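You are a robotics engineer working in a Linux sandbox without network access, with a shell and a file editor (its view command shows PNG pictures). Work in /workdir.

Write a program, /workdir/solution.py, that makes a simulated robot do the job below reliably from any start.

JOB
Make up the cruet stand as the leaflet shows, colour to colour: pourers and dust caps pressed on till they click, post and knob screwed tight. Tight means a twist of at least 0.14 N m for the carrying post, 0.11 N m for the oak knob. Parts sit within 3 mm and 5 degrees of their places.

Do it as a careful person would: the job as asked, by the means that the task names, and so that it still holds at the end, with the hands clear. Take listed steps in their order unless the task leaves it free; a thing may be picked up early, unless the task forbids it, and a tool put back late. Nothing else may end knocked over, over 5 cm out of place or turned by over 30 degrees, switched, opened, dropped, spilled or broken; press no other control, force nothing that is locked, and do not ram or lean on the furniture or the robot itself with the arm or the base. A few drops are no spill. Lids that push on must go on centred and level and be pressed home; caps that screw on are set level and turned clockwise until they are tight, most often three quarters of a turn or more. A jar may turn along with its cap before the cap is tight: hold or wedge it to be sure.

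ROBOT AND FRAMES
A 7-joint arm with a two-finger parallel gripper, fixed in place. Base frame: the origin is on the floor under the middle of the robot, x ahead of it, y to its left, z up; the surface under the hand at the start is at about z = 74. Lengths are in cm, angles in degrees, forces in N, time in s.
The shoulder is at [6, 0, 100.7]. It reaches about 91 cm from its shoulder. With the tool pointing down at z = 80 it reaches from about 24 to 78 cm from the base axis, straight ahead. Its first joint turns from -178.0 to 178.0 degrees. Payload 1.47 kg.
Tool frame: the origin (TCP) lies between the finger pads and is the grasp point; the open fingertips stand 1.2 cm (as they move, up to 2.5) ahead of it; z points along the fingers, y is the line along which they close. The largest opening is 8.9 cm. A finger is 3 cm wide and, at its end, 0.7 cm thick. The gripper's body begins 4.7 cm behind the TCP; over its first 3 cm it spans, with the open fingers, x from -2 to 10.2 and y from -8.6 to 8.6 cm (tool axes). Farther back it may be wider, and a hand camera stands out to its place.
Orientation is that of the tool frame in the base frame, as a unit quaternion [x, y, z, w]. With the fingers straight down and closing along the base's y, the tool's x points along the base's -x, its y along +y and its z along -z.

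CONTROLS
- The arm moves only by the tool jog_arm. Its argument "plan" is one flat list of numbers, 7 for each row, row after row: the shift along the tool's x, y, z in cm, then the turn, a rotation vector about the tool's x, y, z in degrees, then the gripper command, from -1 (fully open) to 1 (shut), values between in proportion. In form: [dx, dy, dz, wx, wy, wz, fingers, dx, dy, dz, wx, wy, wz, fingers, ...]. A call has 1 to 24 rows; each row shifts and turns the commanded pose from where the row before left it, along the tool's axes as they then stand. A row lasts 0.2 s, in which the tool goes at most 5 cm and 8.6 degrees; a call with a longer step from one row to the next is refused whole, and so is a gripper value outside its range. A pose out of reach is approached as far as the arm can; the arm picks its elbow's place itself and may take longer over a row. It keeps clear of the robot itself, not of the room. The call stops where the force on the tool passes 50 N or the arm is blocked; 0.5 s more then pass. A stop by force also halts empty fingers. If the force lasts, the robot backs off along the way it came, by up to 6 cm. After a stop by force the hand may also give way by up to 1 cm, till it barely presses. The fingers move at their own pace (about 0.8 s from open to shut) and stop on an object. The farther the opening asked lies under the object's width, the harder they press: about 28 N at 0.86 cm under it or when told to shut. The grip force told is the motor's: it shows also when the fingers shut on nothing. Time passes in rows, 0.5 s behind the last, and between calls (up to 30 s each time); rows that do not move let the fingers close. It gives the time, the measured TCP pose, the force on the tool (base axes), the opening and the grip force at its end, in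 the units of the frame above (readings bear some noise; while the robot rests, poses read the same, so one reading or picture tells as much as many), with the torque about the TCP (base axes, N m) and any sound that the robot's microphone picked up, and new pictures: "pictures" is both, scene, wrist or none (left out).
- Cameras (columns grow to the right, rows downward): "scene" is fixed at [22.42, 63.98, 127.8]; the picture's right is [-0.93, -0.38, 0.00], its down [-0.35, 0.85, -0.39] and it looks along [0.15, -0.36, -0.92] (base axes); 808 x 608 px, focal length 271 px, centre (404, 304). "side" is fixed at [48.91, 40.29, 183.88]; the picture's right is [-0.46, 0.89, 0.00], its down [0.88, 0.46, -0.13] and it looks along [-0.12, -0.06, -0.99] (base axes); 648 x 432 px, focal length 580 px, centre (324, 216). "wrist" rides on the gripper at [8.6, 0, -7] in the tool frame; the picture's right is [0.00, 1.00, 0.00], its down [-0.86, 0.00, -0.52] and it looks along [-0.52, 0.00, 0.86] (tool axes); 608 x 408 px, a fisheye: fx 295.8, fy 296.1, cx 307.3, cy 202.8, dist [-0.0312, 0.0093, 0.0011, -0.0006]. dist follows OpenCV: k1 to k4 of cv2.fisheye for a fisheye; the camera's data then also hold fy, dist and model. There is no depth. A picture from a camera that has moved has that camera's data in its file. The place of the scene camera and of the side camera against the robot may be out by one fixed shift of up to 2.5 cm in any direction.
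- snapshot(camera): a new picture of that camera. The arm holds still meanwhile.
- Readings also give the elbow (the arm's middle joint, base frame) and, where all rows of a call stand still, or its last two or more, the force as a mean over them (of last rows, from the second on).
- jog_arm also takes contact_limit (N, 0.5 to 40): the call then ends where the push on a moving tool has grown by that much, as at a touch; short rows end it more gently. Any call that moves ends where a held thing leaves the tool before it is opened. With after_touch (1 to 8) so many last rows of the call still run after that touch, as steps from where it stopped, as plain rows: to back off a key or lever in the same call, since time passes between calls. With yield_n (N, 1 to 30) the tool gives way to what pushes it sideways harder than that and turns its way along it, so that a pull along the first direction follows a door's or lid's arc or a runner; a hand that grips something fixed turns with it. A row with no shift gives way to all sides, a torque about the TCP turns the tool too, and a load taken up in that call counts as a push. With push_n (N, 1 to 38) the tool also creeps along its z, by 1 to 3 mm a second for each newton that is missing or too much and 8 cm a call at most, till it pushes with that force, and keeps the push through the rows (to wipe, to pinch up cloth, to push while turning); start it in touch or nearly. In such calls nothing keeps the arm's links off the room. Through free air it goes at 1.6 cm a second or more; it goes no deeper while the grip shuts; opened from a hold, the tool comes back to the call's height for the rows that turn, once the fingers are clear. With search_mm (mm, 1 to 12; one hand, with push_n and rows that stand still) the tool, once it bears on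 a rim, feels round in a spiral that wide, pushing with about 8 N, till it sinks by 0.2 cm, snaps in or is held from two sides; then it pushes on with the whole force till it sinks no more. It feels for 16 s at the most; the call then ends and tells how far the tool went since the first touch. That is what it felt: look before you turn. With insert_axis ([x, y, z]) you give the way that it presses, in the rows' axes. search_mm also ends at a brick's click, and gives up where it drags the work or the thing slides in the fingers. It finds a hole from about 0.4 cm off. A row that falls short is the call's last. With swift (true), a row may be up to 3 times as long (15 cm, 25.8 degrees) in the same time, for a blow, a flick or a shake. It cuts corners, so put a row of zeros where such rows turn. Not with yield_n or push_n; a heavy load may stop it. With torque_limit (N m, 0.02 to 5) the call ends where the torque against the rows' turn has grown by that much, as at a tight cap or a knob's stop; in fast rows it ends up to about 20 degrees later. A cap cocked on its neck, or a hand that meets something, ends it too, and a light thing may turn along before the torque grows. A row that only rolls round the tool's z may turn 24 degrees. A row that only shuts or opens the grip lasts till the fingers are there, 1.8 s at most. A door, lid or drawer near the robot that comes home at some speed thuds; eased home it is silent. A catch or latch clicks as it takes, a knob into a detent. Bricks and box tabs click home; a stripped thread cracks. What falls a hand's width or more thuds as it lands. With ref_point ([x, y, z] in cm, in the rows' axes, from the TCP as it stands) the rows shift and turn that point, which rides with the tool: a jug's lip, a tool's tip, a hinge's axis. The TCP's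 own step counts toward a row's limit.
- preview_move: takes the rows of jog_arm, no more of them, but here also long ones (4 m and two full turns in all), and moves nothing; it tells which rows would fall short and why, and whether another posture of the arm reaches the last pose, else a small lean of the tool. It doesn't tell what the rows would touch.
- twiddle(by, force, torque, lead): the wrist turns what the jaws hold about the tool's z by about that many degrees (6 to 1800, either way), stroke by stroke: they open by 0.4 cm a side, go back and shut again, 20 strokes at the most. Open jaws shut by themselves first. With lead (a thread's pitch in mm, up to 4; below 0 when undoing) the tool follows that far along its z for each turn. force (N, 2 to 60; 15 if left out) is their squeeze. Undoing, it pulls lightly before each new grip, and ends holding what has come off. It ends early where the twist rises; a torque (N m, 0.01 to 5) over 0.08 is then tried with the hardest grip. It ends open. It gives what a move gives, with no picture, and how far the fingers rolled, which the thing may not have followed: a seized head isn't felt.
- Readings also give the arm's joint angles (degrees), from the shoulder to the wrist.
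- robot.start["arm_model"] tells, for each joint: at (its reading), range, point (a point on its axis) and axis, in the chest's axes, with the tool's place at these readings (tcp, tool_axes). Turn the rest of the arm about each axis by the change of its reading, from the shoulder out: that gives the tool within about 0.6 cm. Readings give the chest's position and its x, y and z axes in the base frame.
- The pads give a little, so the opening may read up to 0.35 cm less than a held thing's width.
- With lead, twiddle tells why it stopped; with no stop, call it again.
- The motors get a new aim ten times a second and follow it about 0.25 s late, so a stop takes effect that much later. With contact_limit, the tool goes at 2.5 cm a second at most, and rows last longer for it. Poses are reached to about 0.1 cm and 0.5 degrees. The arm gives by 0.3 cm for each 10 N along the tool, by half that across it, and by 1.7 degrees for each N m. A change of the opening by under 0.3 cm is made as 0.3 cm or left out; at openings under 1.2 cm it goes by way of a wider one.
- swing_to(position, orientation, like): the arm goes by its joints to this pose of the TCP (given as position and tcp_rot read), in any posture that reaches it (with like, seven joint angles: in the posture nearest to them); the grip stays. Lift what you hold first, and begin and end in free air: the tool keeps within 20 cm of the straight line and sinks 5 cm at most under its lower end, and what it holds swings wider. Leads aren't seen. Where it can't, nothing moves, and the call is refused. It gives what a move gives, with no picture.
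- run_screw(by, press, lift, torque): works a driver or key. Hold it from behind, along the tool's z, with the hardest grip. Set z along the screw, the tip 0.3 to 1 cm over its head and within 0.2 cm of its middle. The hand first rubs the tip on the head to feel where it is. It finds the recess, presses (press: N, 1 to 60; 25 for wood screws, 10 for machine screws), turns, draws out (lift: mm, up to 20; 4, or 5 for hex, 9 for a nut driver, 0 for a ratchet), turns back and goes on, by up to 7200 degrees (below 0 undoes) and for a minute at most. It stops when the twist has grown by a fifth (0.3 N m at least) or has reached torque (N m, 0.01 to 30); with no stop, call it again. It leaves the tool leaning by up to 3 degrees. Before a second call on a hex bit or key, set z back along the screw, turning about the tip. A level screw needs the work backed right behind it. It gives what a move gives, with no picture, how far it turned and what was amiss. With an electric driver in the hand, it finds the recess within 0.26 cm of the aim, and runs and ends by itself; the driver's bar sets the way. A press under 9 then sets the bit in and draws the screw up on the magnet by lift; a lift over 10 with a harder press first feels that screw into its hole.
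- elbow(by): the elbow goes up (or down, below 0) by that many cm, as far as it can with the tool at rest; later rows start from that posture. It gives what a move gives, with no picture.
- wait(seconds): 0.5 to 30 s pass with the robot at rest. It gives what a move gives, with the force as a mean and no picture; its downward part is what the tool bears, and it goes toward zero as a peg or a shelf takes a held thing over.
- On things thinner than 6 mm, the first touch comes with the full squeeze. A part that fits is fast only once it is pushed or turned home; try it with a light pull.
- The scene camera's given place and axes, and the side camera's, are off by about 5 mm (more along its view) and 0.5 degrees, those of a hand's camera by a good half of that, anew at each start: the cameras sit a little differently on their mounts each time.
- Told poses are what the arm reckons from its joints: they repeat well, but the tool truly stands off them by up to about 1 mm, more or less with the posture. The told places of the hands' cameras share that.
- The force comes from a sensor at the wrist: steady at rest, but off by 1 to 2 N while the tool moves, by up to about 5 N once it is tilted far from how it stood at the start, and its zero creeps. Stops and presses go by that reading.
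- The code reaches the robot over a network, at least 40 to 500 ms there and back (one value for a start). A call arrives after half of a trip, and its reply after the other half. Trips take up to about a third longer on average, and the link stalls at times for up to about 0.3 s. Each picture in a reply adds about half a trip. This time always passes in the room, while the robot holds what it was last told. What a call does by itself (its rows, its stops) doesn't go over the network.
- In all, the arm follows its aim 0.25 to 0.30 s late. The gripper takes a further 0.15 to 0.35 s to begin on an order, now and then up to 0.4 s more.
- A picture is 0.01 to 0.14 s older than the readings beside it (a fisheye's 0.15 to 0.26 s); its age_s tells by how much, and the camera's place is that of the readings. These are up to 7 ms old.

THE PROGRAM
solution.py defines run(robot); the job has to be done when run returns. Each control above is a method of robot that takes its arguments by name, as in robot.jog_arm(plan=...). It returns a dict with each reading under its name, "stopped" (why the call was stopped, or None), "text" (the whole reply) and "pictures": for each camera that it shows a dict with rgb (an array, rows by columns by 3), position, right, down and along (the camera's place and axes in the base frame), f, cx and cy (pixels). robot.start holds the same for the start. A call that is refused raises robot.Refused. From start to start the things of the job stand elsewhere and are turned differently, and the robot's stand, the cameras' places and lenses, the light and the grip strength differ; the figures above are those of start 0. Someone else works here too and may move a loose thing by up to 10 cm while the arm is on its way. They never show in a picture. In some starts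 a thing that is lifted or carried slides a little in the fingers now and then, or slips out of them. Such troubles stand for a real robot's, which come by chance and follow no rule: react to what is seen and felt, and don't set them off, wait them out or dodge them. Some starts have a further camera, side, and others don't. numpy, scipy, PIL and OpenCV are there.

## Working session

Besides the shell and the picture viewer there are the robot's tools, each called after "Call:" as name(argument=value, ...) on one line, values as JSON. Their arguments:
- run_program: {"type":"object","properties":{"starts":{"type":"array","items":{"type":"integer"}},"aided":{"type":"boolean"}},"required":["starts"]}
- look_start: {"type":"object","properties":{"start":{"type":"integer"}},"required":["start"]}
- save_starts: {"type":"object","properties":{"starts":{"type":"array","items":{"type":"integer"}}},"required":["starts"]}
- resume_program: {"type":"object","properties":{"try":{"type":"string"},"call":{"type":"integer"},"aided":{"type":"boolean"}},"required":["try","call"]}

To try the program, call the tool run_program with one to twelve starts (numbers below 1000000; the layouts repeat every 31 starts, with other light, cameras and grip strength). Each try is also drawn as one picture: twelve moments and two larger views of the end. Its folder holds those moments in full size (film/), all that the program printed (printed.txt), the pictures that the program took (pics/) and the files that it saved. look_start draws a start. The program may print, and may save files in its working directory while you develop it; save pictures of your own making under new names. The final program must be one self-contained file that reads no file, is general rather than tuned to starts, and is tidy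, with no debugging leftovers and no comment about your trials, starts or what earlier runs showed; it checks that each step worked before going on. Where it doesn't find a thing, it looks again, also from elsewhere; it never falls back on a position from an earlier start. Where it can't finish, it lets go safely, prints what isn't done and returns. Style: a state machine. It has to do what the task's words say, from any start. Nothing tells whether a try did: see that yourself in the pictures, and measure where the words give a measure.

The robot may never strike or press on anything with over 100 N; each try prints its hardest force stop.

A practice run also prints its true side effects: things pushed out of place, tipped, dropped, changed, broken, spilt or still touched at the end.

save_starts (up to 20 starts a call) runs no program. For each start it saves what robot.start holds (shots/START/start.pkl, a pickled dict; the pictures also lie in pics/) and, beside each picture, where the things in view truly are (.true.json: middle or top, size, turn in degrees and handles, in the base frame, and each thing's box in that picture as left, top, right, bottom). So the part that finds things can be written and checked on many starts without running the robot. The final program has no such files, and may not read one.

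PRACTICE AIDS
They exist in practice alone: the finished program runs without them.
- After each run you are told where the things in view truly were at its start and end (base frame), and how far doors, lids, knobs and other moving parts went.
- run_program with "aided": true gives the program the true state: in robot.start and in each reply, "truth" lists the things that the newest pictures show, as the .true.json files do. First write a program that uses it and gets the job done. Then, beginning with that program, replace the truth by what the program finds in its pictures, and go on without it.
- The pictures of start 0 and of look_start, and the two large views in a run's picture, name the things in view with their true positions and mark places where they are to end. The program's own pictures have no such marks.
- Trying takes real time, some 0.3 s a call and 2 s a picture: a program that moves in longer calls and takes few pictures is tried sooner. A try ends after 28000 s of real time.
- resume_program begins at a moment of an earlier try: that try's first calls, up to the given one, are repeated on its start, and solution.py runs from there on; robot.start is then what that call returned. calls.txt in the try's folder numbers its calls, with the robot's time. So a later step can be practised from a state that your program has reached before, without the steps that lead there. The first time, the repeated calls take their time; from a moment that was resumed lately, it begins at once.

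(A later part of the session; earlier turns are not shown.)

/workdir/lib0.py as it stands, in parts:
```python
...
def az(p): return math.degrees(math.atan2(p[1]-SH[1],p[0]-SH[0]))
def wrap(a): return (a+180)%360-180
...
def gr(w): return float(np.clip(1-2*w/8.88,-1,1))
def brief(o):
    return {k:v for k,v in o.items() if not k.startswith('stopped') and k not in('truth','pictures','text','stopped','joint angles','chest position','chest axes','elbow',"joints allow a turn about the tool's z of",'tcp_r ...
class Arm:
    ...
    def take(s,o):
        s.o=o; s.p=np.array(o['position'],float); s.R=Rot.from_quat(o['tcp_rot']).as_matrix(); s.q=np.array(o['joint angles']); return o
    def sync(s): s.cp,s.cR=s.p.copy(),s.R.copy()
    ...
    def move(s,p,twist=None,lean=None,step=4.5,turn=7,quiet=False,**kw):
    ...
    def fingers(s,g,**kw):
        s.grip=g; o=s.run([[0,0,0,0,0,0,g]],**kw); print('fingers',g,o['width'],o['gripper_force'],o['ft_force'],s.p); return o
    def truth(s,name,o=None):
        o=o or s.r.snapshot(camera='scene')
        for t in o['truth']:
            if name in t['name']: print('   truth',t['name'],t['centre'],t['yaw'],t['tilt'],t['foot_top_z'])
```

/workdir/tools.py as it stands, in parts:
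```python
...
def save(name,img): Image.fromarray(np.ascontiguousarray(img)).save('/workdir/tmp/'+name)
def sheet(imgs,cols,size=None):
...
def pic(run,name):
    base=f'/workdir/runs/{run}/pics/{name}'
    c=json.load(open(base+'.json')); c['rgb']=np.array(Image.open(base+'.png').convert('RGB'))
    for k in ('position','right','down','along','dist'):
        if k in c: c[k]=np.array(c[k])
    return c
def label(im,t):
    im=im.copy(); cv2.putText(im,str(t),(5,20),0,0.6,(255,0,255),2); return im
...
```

```bash
cd /workdir; f=runs/005_start3/printed.txt; sed -n 1,28p $f | cut -c1-200 | sed 's/err.*q/q/'; echo ...; grep -n "fingers 0.2" $f | head -2; grep -n -A22 "red pourer" $f | sed -n 1,16p | cut -c1-260; grep -n sound $f | cut -c1-300;  ls runs/005_start3/pics | grep wrist.png | cut -c1-3 | tr '\n' ' '
```

```text
{'blue': array([53.01640646,  5.13930439]), 'red': array([43.63930439,  4.48359354]), 'yellow': array([52.36069561, 14.51640646]), 'green': array([42.98359354, 13.86069561])} {'blue': 47.2381630711933
move [ 48.    9.5 104. ] q [  9.9  -9.4   2.7 115.    0.4  74.4  -0.2] F [0.1, -0.1, 0.2] t 236.7 w 4.48
move [28.9 35.6 88.2] q [ 24.9  -2.5  32.2 134.4   1.9  47.9  45.8] F [0.0, 0.1, 0.1] t 243.0 w 4.48
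fingers 1 2.2 24.7 [-0.2, 0.3, 0.0] [28.89 35.6  88.22]
move [ 28.9  35.6 104. ] q [ 24.6 -12.6  29.3 116.4   6.4  74.7  41.8] F [0.1, 0.1, -2.5] t 246.1 w 2.2
move [ 53.02   5.14 104.  ] q [  0.8  -1.2   5.5 105.8   0.9  75.   47.6] F [1.4, 6.8, 0.7] t 248.9 w 2.28
   truth rice vinegar cruet [49.4, 9.0, 99.3] 101.0 60 [93.2, 105.5]
move [53.02  5.14 92.  ] q [  0.9   4.1   5.3 119.9  -0.7  56.2  48.7] F [7.2, 0.2, -1.8] t 250.2 w 2.32
   truth rice vinegar cruet [50.7, 10.2, 93.8] 0.0 135 [86.7, 100.9]
STOP stopped in row 1: the held thing left the tool; the commanded pose is now the measured one
move [53.02  5.14 88.  ] q [  0.9   3.7   5.4 120.6  -0.5  55.8  47.7] F [0.0, 0.0, 0.1] t 250.7 w 0.0
   truth rice vinegar cruet [71.0, 17.4, 80.6] -105.0 41 [73.2, 88.0]
fingers -0.013513513513513375 4.52 0.0 [0.0, -0.1, 0.4] [53.06  5.13 92.01]
   truth rice vinegar cruet [60.4, 28.0, 76.4] -37.0 90 [74.0, 78.8]
move [33.5 22.8 88.2] q [  7.5 -16.9  31.8 146.8  12.1  48.6 120.7] F [-0.2, -0.3, 0.5] t 260.5 w 4.52
fingers 1 2.28 25.1 [-0.6, -0.3, 0.4] [33.51 22.83 88.19]
move [ 33.5  22.8 104. ] q [  7.2 -26.6  26.2 127.6  11.9  77.1 118.9] F [-0.2, 0.2, -2.7] t 263.5 w 2.28
move [ 43.64   4.48 104.  ] q [ -9.4 -20.1  14.1 124.4   4.6  75.3 125.9] F [-0.1, -0.2, -2.7] t 266.6 w 2.28
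   truth wine vinegar cruet [43.5, 4.4, 96.7] 108.0 1 [89.8, 103.6]
move [43.64  4.48 92.  ] q [ -9.3 -14.6  15.6 139.8   4.9  54.5 126.3] F [-0.1, -0.1, -2.5] t 267.8 w 2.28
   truth wine vinegar cruet [43.5, 4.5, 84.6] 108.0 0 [77.7, 91.5]
STOP stopped in row 13: the force on the tool changed by as much as was asked; the commanded po
move [43.64  4.48 88.  ] q [ -9.4 -12.1  16.  142.1   4.5  49.7 126.6] F [0.2, 0.2, -2.1] t 271.1 w 2.28
   truth wine vinegar cruet [43.5, 4.5, 82.1] 107.0 0 [75.2, 89.0]
fingers -0.013513513513513375 4.52 0.0 [0.0, 0.0, 0.5] [43.63  4.57 89.4 ]
   truth wine vinegar cruet [43.5, 4.5, 82.1] 107.0 0 [75.2, 89.0]
move [42.  42.7 88.2] q [ 24.6  24.7  29.  102.3 -14.   56.9 -22. ] F [-0.1, -0.1, 0.2] t 285.1 w 4.52
fingers 1 2.28 25.0 [-0.4, 0.0, 0.3] [42.07 42.66 88.17]
...
52:fingers 0.21171171171171177 3.88 8.3 [0.0, -0.1, 0.7] [ 38.85 -35.15  76.64]
68:fingers 0.21171171171171177 3.92 8.5 [-0.2, -0.4, 0.6] [64.05  2.21 76.53]
136:   truth red pourer [43.7, 4.5, 92.8] -124.0 1 [89.1, 96.4]
137-STOP stopped in row 9: the force on the tool changed by as much as was asked; the commanded pos
138-move [43.64  4.48 89.  ] err [ 0.03 -0.03  2.67] [-0.05  0.1   0.03] q [  0.4 -13.7   6.1 139.9   1.8  53.9 128.5] F [-0.2, -0.6, 1.3] t 463.6 w 2.6
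139:   truth red pourer [43.7, 4.5, 91.0] -124.0 1 [87.3, 94.6]
140-{'time': 464.5, 'position': [43.69, 4.44, 91.66], 'ft_force': [-0.4, -0.4, 4.4], 'torque': [0.01, 0.09, 0.01], 'width': 2.6, 'gripper_force': 24.8}
141-{'time': 465.3, 'position': [43.74, 4.45, 91.68], 'ft_force': [-0.8, -0.6, 6.2], 'torque': [0.04, 0.11, 0.0], 'width': 2.6, 'gripper_force': 25.0}
142-{'time': 466.2, 'position': [43.76, 4.49, 91.67], 'ft_force': [-1.6, -0.9, 9.5], 'torque': [0.02, 0.08, 0.0], 'width': 2.6, 'gripper_force': 24.7}
143-{'time': 467.0, 'position': [43.81, 4.47, 91.66], 'ft_force': [-2.0, -0.7, 11.7], 'torque': [0.05, 0.14, 0.0], 'width': 2.6, 'gripper_force': 24.4}
144-{'time': 468.0, 'position': [43.84, 4.48, 91.66], 'ft_force': [-2.7, -0.7, 15.3], 'torque': [0.1, 0.2, 0.01], 'width': 2.6, 'gripper_force': 25.0}
145-{'time': 468.9, 'position': [43.85, 4.52, 91.57], 'ft_force': [-3.1, -0.5, 14.9], 'torque': [0.04, 0.16, 0.0], 'width': 2.6, 'gripper_force': 25.0, 'heard': 'snap'}
146-{'time': 469.7, 'position': [43.87, 4.5, 91.57], 'ft_force': [-3.1, -0.5, 17.4], 'torque': [0.07, 0.06, 0.01], 'width': 2.6, 'gripper_force': 25.1}
147-{'time': 470.6, 'position': [43.93, 4.55, 91.57], 'ft_force': [-3.2, -0.5, 19.3], 'torque': [0.01, 0.08, 0.0], 'width': 2.6, 'gripper_force': 24.7}
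148-fingers 0.05405405405405406 4.16 0.0 [-0.2, -0.1, 0.3] [43.97  4.58 91.56]
149:   truth red pourer [43.6, 4.5, 90.8] -124.0 0 [87.2, 94.4]
150-move [ 57.5 -22.   79.7] err [ 0.   -0.06  0.12] [-0.24  0.08 -0.4 ] q [-14.7  29.8  -9.4 106.3   6.3  44.4  63.1] F [0.1, 0.0, 0.6] t 480.8 w 4.16
151-fingers 1 2.6 24.6 [0.9, 0.4, 2.2] [ 57.47 -22.08  79.8 ]
090 091 093 094 096 097 098 099 101 102 104 105 106 108 109 110 113 114 116 118 119 120 121 122 124 125 127 128 129 130 132 133 136 137 139 140 142 143 144 145 147 148 150 151 152 153 154 156 158 159 161 162 163 164 165 167 169 170 172 174 175 176 178 179 182 183 185 186 187 188 198 199 201 202 204 205 206 207 216 218 220 221 223 224 225 226 236 237 239 240 242 244 245 246 256 257 260 263 
```

```bash
cd /workdir; python3 -c "
from tools import *
r='005_start3'
L=[pic('004_start3',n+'_wrist')['rgb'] for n in '060 063 066 067'.split()]
L+=[label(pic(r,n+'_wrist')['rgb'],n) for n in '102 106 108 109 114 121 124 125 150 152 153 154'.split()]
save('a.png',sheet(L,4,(490,329)))
"
```

```text
(no output)
```

View /workdir/tmp/a.png

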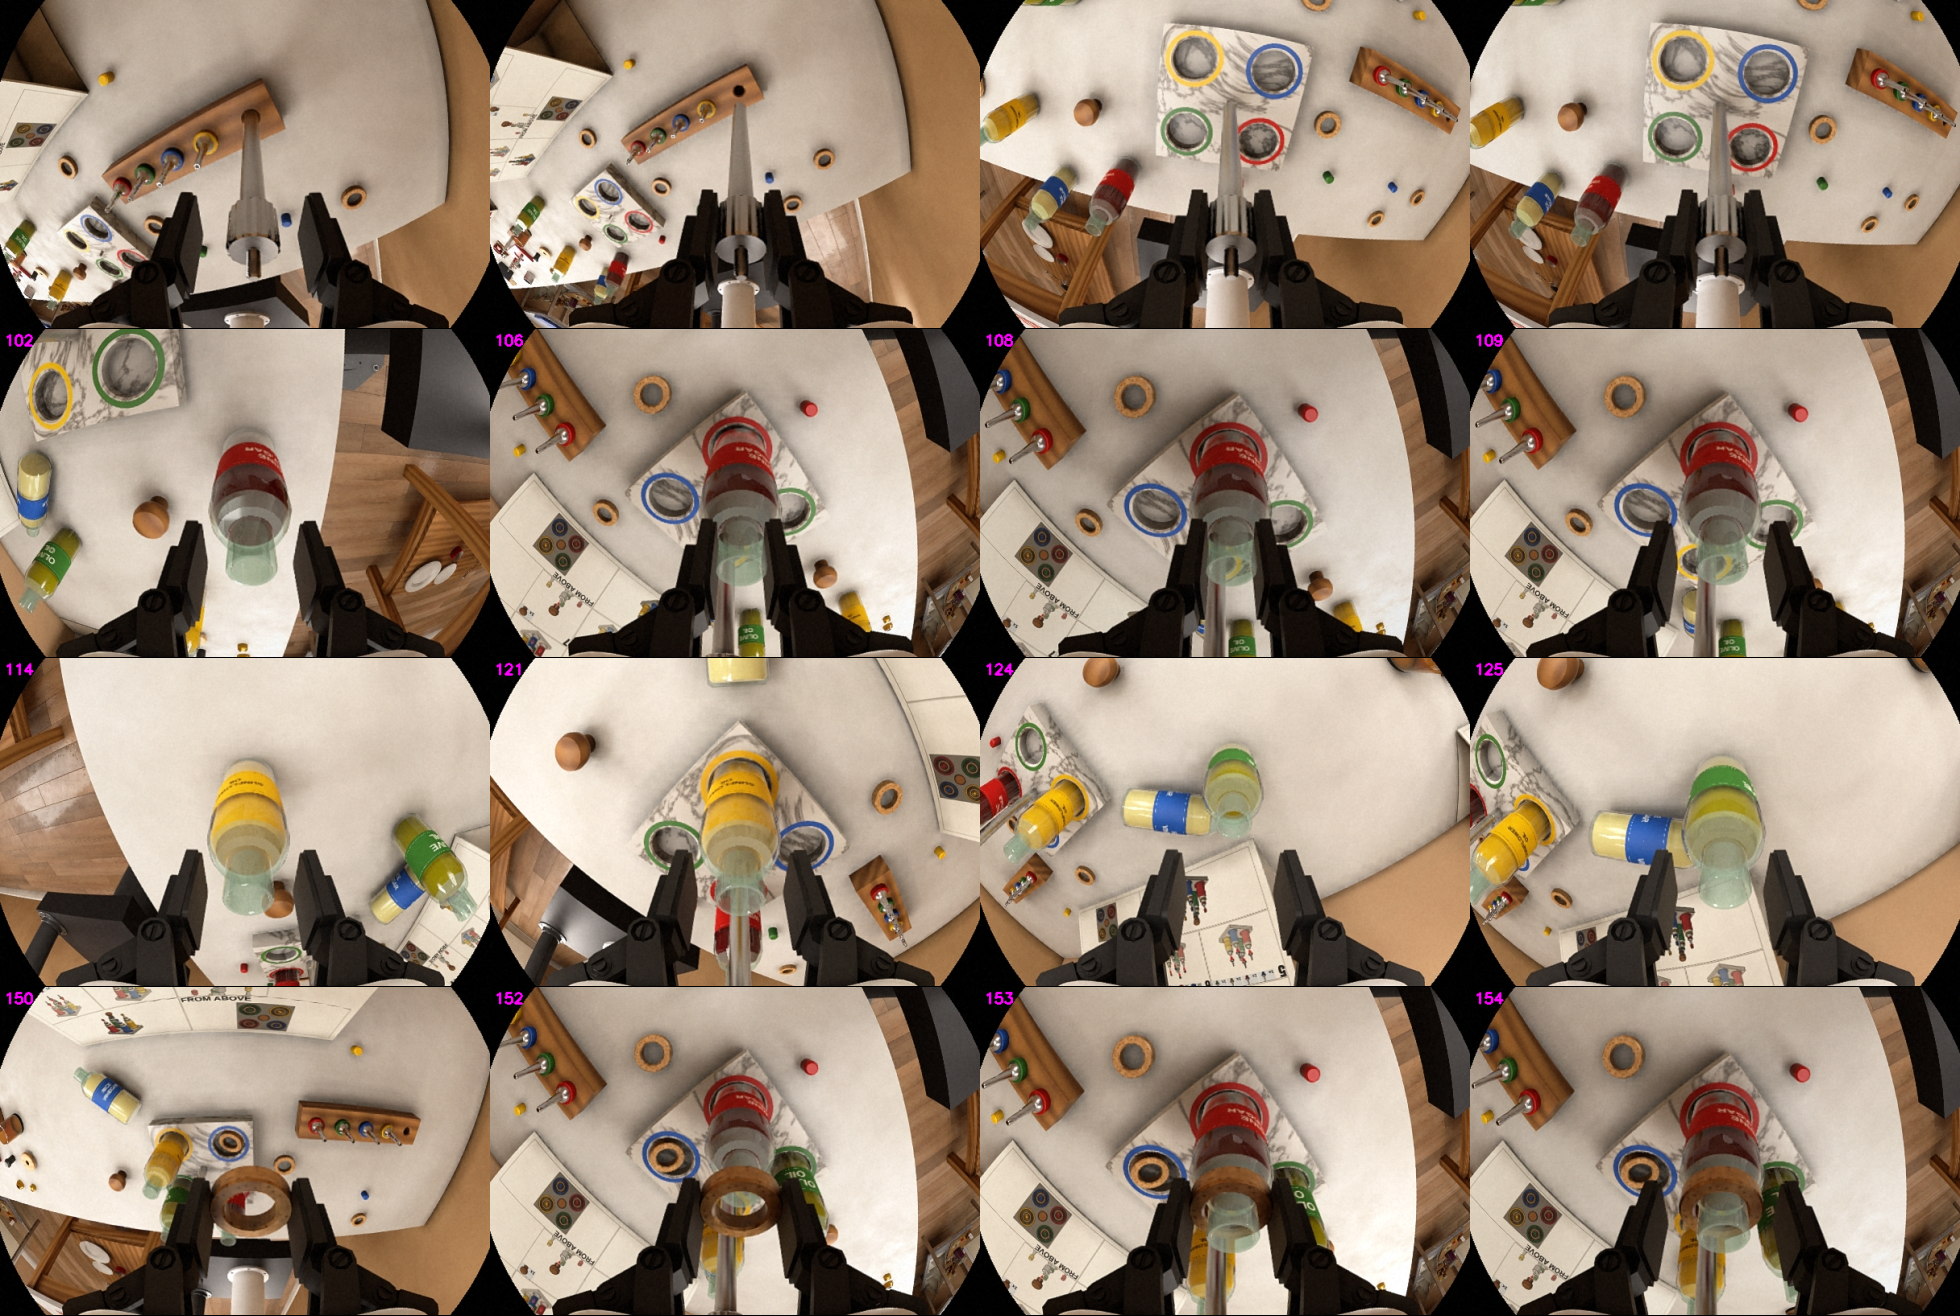

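```bash
cd /workdir; cat >> tools.py <<'E'
def ray(cam,uv):
    uv=np.asarray(uv,float)
    x=(uv[...,0]-cam['cx'])/cam['f']; y=(uv[...,1]-cam['cy'])/cam.get('fy',cam['f'])
    if cam.get('model')=='fisheye':
        td=np.hypot(x,y); th=td.copy(); k=cam['dist']
        for _ in range(6): th=td/(1+k[0]*th**2+k[1]*th**4+k[2]*th**6+k[3]*th**8)
        s=np.sin(th)/np.maximum(td,1e-9); d=np.stack([x*s,y*s,np.cos(th)],-1)
    else: d=np.stack([x,y,np.ones_like(x)],-1)
    return d@np.stack([cam['right'],cam['down'],cam['along']])
def hit(cam,uv,z):
    d=ray(cam,uv); return cam['position']+d*((z-cam['position'][2])/d[...,2])[...,None]
E
python3 -c "
from tools import *
c=pic('004_start3','066_wrist')
print(hit(c,[134,139],76.8),hit(c,[511,232],74.9),hit(c,[(1328-980)*1.241,177*1.241],74.9))
"
cat lib0.py > solution.py; cat >> solution.py <<'E'
def run(robot):
    a=Arm(robot)
    a.grip=gr(3.5)
    b=np.array([48.0,9.5])
    W={'red':np.array([43.6,4.5]),'yellow':np.array([52.4,14.5]),'green':np.array([43.0,13.9])}
    TW={k:float(np.clip(wrap(az(w)-math.degrees(math.atan2(*(w-b)[::-1]))),-130,130)) for k,w in W.items()}
    C=dict(red=(35.4,5.1),green=(39.5,-8.9),yellow=(69.9,-14.4))
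    a.move([*a.p[:2],106],quiet=True)
    for k,off in (('green',0),('red',0.2),('yellow',0.35)):
        c=C[k]; w=W[k]; tw=TW[k]; a.grip=gr(3.5)
        a.move([*c,106],tw if k=='red' else 0,quiet=True)
        if k=='red': a.move([*c,106],az(c)-185+360 if az(c)-185<-180 else az(c)-185+0,quiet=True); a.move([*c,106],135)
        a.move([*c,82],pictures='wrist',quiet=True)
        a.move([*c,77.2],pictures='wrist')
        a.fingers(gr(0.9))
        a.move([*c,106],pictures='wrist',quiet=True)
        w=w+[off,0]
        a.move([*w,106],tw,pictures='wrist',quiet=True)
        a.move([*w,98.5],pictures='wrist'); a.truth(k+' dust',a.o)
        o=a.move([*w,95],step=0.25,contact_limit=3,pictures='wrist');a.truth(k+' dust',a.o)
        if off==0:
          for i in range(10):
            o=a.move(a.cp-[0,0,0.15],quiet=True); print(brief(o))
            if o['ft_force'][2]>20: break
        else:
            o=a.run([[0,0,0,0,0,0,a.grip]]*3,push_n=16,search_mm=4); print(brief(o)); a.sync()
        a.fingers(gr(3.5),pictures='wrist'); a.truth(k+' dust',a.o); a.truth(k+' pourer',a.o)
        a.move([*w,106],pictures='both',quiet=True)
    a.grip=gr(5.5)
    c=(43.4,28.7)
    a.move([*c,106],0,quiet=True)
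    a.move([*c,86],0,pictures='wrist'); a.truth('knob',a.o)
    a.move([*c,86],-90,pictures='wrist'); a.truth('knob',a.o)
    a.move([*c,86],90,pictures='wrist'); a.truth('knob',a.o)
    a.move([*c,86],0,quiet=True)
E
```

```text
[43.64406344 28.647047   76.8       ] [ 40.68227863 -24.81996814  74.9       ] [39.89078102 -9.19086923 74.9       ]
```

```bash
cd /workdir; python3 - <<'E'
s=open('solution.py').read()
import re
s=re.sub(r"        if k=='red': a.move.*\n","",s).replace("tw if k=='red' else 0","150 if k=='red' else 0")
open('solution.py','w').write(s)
E
```

```text
(no output)
```

Call:
resume_program(try="005_start3", call=231, aided=true)

```text
start 3: the program ran to its end; ended at 666 s after 51 calls; force stops 0; side effects: none; picture: runs/006_start3/film.png
truly, at the start (base frame, cm): marble cruet base middle [48.0, 9.5, 76.1], turned 4.0 degrees; olive oil cruet middle [60.5, 34.2, 80.9], turned -12.0 degrees; cork drip collar middle [39.0, -35.1, 74.5], turned -92.0 degrees; sunflower oil cruet middle [42.0, 42.7, 80.9], turned -164.0 degrees; cork drip collar middle [64.1, 2.3, 74.5], turned 21.0 degrees; wine vinegar cruet middle [33.5, 22.8, 80.9], turned 140.0 degrees; cork drip collar middle [47.8, -5.0, 74.5], turned -75.0 degrees; rice vinegar cruet middle [28.9, 35.6, 80.9], turned 175.0 degrees; cork drip collar middle [31.9, -26.0, 74.5], turned -179.0 degrees; carrying post middle [57.5, -27.3, 84.7], turned 180.0 degrees; green pourer middle [57.5, -13.0, 79.0], turned -90.0 degrees; green dust cap middle [39.5, -8.9, 74.9], turned -5.0 degrees; yellow pourer middle [57.5, -22.0, 79.0], turned -90.0 degrees; yellow dust cap middle [69.9, -14.4, 74.9], turned -22.0 degrees; red pourer middle [57.5, -8.5, 79.0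], turned -90.0 degrees; red dust cap middle [35.4, 5.1, 74.9], turned -8.0 degrees
truly, at the end (base frame, cm): marble cruet base middle [48.0, 9.5, 76.1], turned 4.0 degrees; olive oil cruet middle [43.0, 13.9, 82.1], turned -25.0 degrees; cork drip collar middle [53.3, 4.7, 75.7], turned -98.0 degrees; sunflower oil cruet middle [52.4, 14.5, 82.1], turned 163.0 degrees; cork drip collar middle [43.6, 4.5, 86.9], turned -107.0 degrees; wine vinegar cruet middle [43.6, 4.6, 82.1], turned 106.0 degrees; cork drip collar middle [52.5, 14.5, 86.9], turned -19.0 degrees; rice vinegar cruet middle [62.3, 26.6, 76.4], turned -37.0 degrees; cork drip collar middle [43.0, 13.9, 86.9], turned 4.0 degrees; carrying post middle [48.0, 9.5, 87.0], turned -145.0 degrees; green pourer middle [43.0, 13.9, 90.8], turned 139.0 degrees; green dust cap middle [43.0, 13.9, 93.9], turned 157.0 degrees; yellow pourer middle [52.4, 14.5, 90.8], turned 49.0 degrees; yellow dust cap middle [57.7, 16.0, 74.7], turned 70.0 degrees; red pourer middle [43.6, 4.6, 90.8], turned -124.0 degrees; red dust cap middle [43.6, 4.6, 93.9], turned 1.0 degrees
4.5, 96.2] 8.0 0 [95.2, 97.1]
STOP stopped in row 7: the force on the tool changed by as much as was asked; the commanded pos
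move [43.8  4.5 95. ] err [0.05 0.04 2.45] [ 0.    0.   -0.17] q [-33.7 -21.7  36.4 132.9  14.   65.6 118.2] F [-0.4, 0.0, 1.1] t 609.7 w 1.48
   truth red dust cap [43.8, 4.5, 95.2] 8.0 0 [94.3, 96.1]
STOP stopped in row 3: it sank and bears again, or is held from two sides; the commanded pose i
{'time': 617.3, 'position': [43.66, 4.62, 93.24], 'ft_force': [-0.6, 0.1, -1.2], 'mean force': [-0.87, 0.26, 10.33], 'torque': [0.0, -0.05, 0.0], 'width': 1.4, 'gripper_force': 11.3, 'the tool went since the first touch': [-0.31, 0.07, -3.14], 'heard': 'snap'}
fingers 0.21171171171171177 3.44 0.0 [-0.1, 0.0, 0.7] [43.74  4.65 93.37]
   truth red dust cap [43.6, 4.6, 93.9] 1.0 0 [93.0, 94.8]
   truth red pourer [43.6, 4.6, 90.8] -124.0 0 [87.2, 94.4]
move [ 69.9 -14.4  77.2] err [-0.18  0.27  0.19] [-0.24 -0.09 -1.2 ] q [-49.   68.9  62.8  73.8 -60.9  72.   28.9] F [0.3, 0.1, 1.4] t 630.8 w 3.44
fingers 0.7972972972972974 1.48 12.5 [0.0, 0.1, 1.2] [ 69.66 -14.16  77.37]
move [52.75 14.5  98.5 ] err [0.33 0.59 0.03] [-0.11 -0.3  -1.25] q [-56.6  40.4  94.4 106.7 -41.2  80.    0.3] F [-0.2, -0.4, 0.3] t 638.8 w 1.48
   truth yellow dust cap [53.3, 15.3, 96.1] 38.0 1 [95.2, 97.0]
move [52.75 14.5  95.  ] err [0.3  0.66 0.1 ] [-0.06 -0.15 -1.14] q [-55.9  42.2  91.6 110.3 -44.   76.1   1.9] F [-0.2, 0.3, 0.8] t 642.5 w 1.48
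   truth yellow dust cap [53.2, 15.3, 92.6] 38.0 0 [91.7, 93.5]
STOP stopped in row 3: it sank and bears again, or is held from two sides; the commanded pose i
{'time': 646.1, 'position': [53.41, 15.51, 92.91], 'ft_force': [0.2, 0.2, 2.2], 'mean force': [0.7, 1.02, 5.85], 'torque': [0.03, -0.01, 0.0], 'width': 1.44, 'gripper_force': 12.4, 'the tool went since the first touch': [0.25, 0.23, -0.83]}
fingers 0.21171171171171177 3.52 0.0 [-0.3, -0.1, 0.1] [53.4  15.52 92.8 ]
   truth yellow dust cap [57.7, 15.9, 74.7] 70.0 90 [74.0, 75.5]
   truth yellow pourer [52.4, 14.5, 90.8] 49.0 0 [87.2, 94.4]
move [43.4 28.7 86. ] err [ 0.01 -0.01 -0.12] [-0.29  0.14 -0.05] q [-34.1  33.7  77.9 122.8 -40.4  57.1  29. ] F [-0.2, -0.1, 1.3] t 653.3 w 5.48
move [43.4 28.7 86. ] err [ 0.03 -0.06 -0.09] [ 0.15 -0.2   0.03] q [-37.5  50.2  86.8 121.4 -55.8  68.1 -51.5] F [-0.1, 0.1, 0.3] t 656.6 w 5.52
move [43.4 28.7 86. ] err [ 0.02 -0.03 -0.05] [-0.15  0.2  -0.12] q [-22.5  18.2  62.3 124.5 -21.4  49.1 105.7] F [0.1, 0.0, 0.5] t 663.1 w 5.52
```

```bash
cd /workdir; f=runs/006_start3/printed.txt; sed -n 1,28p $f | cut -c1-230 ;  ls runs/006_start3/pics | grep wrist.png | cut -c1-3 | tr '\n' ' '
```

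```text
move [39.5 -8.9 77.2] err [-0.03 -0.05  0.04] [-0.2   0.26  0.17] q [-13.9   1.1  -1.  154.3  -0.6  24.7   0.3] F [0.2, -0.9, 1.2] t 562.5 w 3.48
fingers 0.7972972972972974 1.48 14.3 [-0.4, -0.4, 0.9] [39.46 -8.96 77.35]
move [43.  13.9 98.5] err [ 0.02  0.08 -0.02] [-0.36  0.01 -0.13] q [  22.   -14.6   -1.   129.2   -0.7   65.6 -117.2] F [0.0, -0.1, 1.1] t 574.0 w 1.48
   truth green dust cap [42.9, 14.0, 96.0] 148.0 1 [95.1, 96.9]
STOP stopped in row 10: the force on the tool changed by as much as was asked; the commanded po
move [43.  13.9 95. ] err [0.05 0.05 1.51] [-0.36  0.01 -0.13] q [  22.   -13.7   -1.1  131.6   -0.7   62.3 -117.3] F [0.0, -0.3, 1.4] t 576.7 w 1.48
   truth green dust cap [43.0, 14.0, 94.1] 148.0 1 [93.2, 95.0]
{'time': 577.5, 'position': [43.06, 13.96, 96.5], 'ft_force': [-0.2, -0.3, 3.1], 'torque': [0.0, -0.06, 0.0], 'width': 1.48, 'gripper_force': 14.5}
{'time': 578.4, 'position': [43.1, 13.97, 96.5], 'ft_force': [-0.8, -0.6, 6.7], 'torque': [0.01, -0.02, 0.0], 'width': 1.48, 'gripper_force': 14.4}
{'time': 579.2, 'position': [43.09, 13.96, 96.49], 'ft_force': [-0.5, -0.5, 8.1], 'torque': [0.01, -0.02, 0.0], 'width': 1.48, 'gripper_force': 14.0}
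{'time': 580.0, 'position': [43.11, 13.93, 96.37], 'ft_force': [-0.8, -0.7, 10.2], 'torque': [-0.03, 0.04, -0.01], 'width': 1.48, 'gripper_force': 14.4, 'heard': 'snap'}
{'time': 580.9, 'position': [43.15, 13.98, 96.37], 'ft_force': [-1.2, -0.9, 11.4], 'torque': [-0.05, 0.0, -0.01], 'width': 1.48, 'gripper_force': 14.1}
{'time': 581.7, 'position': [43.14, 13.93, 96.2], 'ft_force': [-1.2, -0.9, 11.6], 'torque': [-0.01, -0.02, -0.01], 'width': 1.44, 'gripper_force': 13.3}
{'time': 582.5, 'position': [43.2, 13.97, 96.18], 'ft_force': [-1.4, -0.9, 12.5], 'torque': [-0.03, 0.02, -0.01], 'width': 1.44, 'gripper_force': 13.2}
{'time': 583.4, 'position': [43.2, 14.03, 96.06], 'ft_force': [-1.0, -1.3, 14.1], 'torque': [-0.06, 0.06, 0.0], 'width': 1.44, 'gripper_force': 13.9}
{'time': 584.2, 'position': [43.21, 13.97, 95.95], 'ft_force': [-1.3, -1.2, 15.0], 'torque': [-0.05, 0.06, -0.01], 'width': 1.44, 'gripper_force': 13.6}
{'time': 585.0, 'position': [43.21, 13.98, 95.89], 'ft_force': [-1.4, -1.1, 15.8], 'torque': [-0.09, 0.05, -0.01], 'width': 1.44, 'gripper_force': 13.4}
fingers 0.21171171171171177 3.48 0.0 [-0.1, -0.1, 0.9] [43.16 13.97 95.87]
   truth green dust cap [43.0, 13.9, 93.9] 157.0 0 [93.0, 94.8]
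   truth green pourer [43.0, 13.9, 90.8] 139.0 0 [87.2, 94.4]
move [35.4  5.1 77.2] err [0.06 0.   0.  ] [-0.19  0.18 -0.07] q [-41.5 -10.8  56.4 162.9  21.6  24.8 134.8] F [0.0, -0.2, 0.8] t 601.1 w 3.48
fingers 0.7972972972972974 1.48 13.5 [0.0, -0.3, 0.9] [35.45  5.1  77.2 ]
move [43.8  4.5 98.5] err [ 0.03  0.02 -0.02] [ 0.    0.   -0.07] q [-33.7 -22.3  36.  131.7  14.   67.3 118. ] F [-0.1, 0.0, 0.3] t 607.7 w 1.48
   truth red dust cap [43.8, 4.5, 96.2] 8.0 0 [95.2, 97.1]
STOP stopped in row 7: the force on the tool changed by as much as was asked; the commanded pos
move [43.8  4.5 95. ] err [0.05 0.04 2.45] [ 0.    0.   -0.17] q [-33.7 -21.7  36.4 132.9  14.   65.6 118.2] F [-0.4, 0.0, 1.1] t 609.7 w 1.48
   truth red dust cap [43.8, 4.5, 95.2] 8.0 0 [94.3, 96.1]
STOP stopped in row 3: it sank and bears again, or is held from two sides; the commanded pose i
273 274 276 278 279 280 291 292 295 296 298 299 300 301 303 304 306 307 309 310 311 312 314 315 317 318 320 
```

```bash
cd /workdir; cat lib0.py > solution.py; cat >> solution.py <<'E'
def run(robot):
    a=Arm(robot)
    T0=robot.start['truth']
    def cur(): return robot.snapshot(camera='scene')['truth']
    def near(T,name,p):
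        L=[t for t in T if t['name']==name]
        return min(L,key=lambda t:np.linalg.norm(np.array(t['centre'])-p)) if L else None
    def rad(t): return math.hypot(t['centre'][0]-6,t['centre'][1])
    def room(t): return min(np.hypot(*(np.array(t['centre'])-u['centre'])[:2])-u['size'][0]/2 for u in T0 if u is not t and u['foot_top_z'][1]>78)
    b=np.array([t['centre'] for t in T0 if 'base' in t['name']][0])
    def polar(an,r,z): return np.array([6+r*math.cos(math.radians(an)),r*math.sin(math.radians(an)),z])
    a.move(polar(az(a.p),36,112),quiet=True)
    a.move(polar(az(b),40,112),0,quiet=True,pictures='wrist')
    o=a.take(robot.elbow(by=15)); print('elbow',o['joint angles'],o['time'])
    for da in (-55,-25,25,55):
        a.move(polar(az(b)+da,42,112),0,quiet=True,pictures='wrist')
    for kind,z,w,g in (('cruet',88.2,4.5,1),('collar',76.6,5.5,1),('cruet',88.2,4.5,1),('cap',77.1,3.5,1)):
        L=[t for t in T0 if kind in t['name'] and 33<rad(t)<62]
        if not L: continue
        t=max(L,key=room); c=np.array(t['centre']); a.grip=gr(w)
        a.move([*c[:2],108],0,quiet=True)
        a.move([*c[:2],z+7],0,quiet=True,pictures='wrist')
        t=near(a.o['truth'],t['name'],c)
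        if t is None: continue
        if np.abs(np.array(t['centre'])-c).max()>0.3: print('MOVED',t['name'],c,t['centre'],a.o['time'])
        c=np.array(t['centre'])
        a.move([*c[:2],z+7],0,quiet=True)
        a.move([*c[:2],z],0,quiet=True)
        o=a.fingers(g)
        out=[]
        d=np.array([6,0])-c[:2]; d=d/np.linalg.norm(d)*1.5
        for p in ([*c[:2],z+2],[*c[:2],z+12],[*c[:2],z+25],[*(c[:2]+8*d),z+25],[*c[:2],z+25],[*(c[:2]+8*d),z+25],[*c[:2],z+25],[*c[:2],z+2]):
            o=a.move(p,0,quiet=True)
            u=near(o['truth'],t['name'],a.p)
            if u: out.append((np.round(a.R.T@(np.array(u['centre'])-a.p),1).tolist(),u['tilt'],o['width'],o.get('heard')))
            if o['stopped']: print(brief(o)); break
        print(t['name'],o['time'],*[x if i==0 or x[1:]!=out[i-1][1:] or np.abs(np.subtract(x[0],out[i-1][0])).max()>0.15 else '=' for i,x in enumerate(out)])
        o=a.run([[0,0,0,0,0,0,a.grip]],pictures='wrist')
        if o['width']>0.5: a.move([*c[:2],z-0.5],0,quiet=True,step=0.3,contact_limit=3)
        a.fingers(gr(w)); a.sync()
        a.move([*a.p[:2],108],0,quiet=True,pictures='wrist')
        u=near(a.o['truth'],t['name'],c); print('  end',u and (np.round(np.array(u['centre'])-c,1),u['tilt']))
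E
```

```text
(no output)
```

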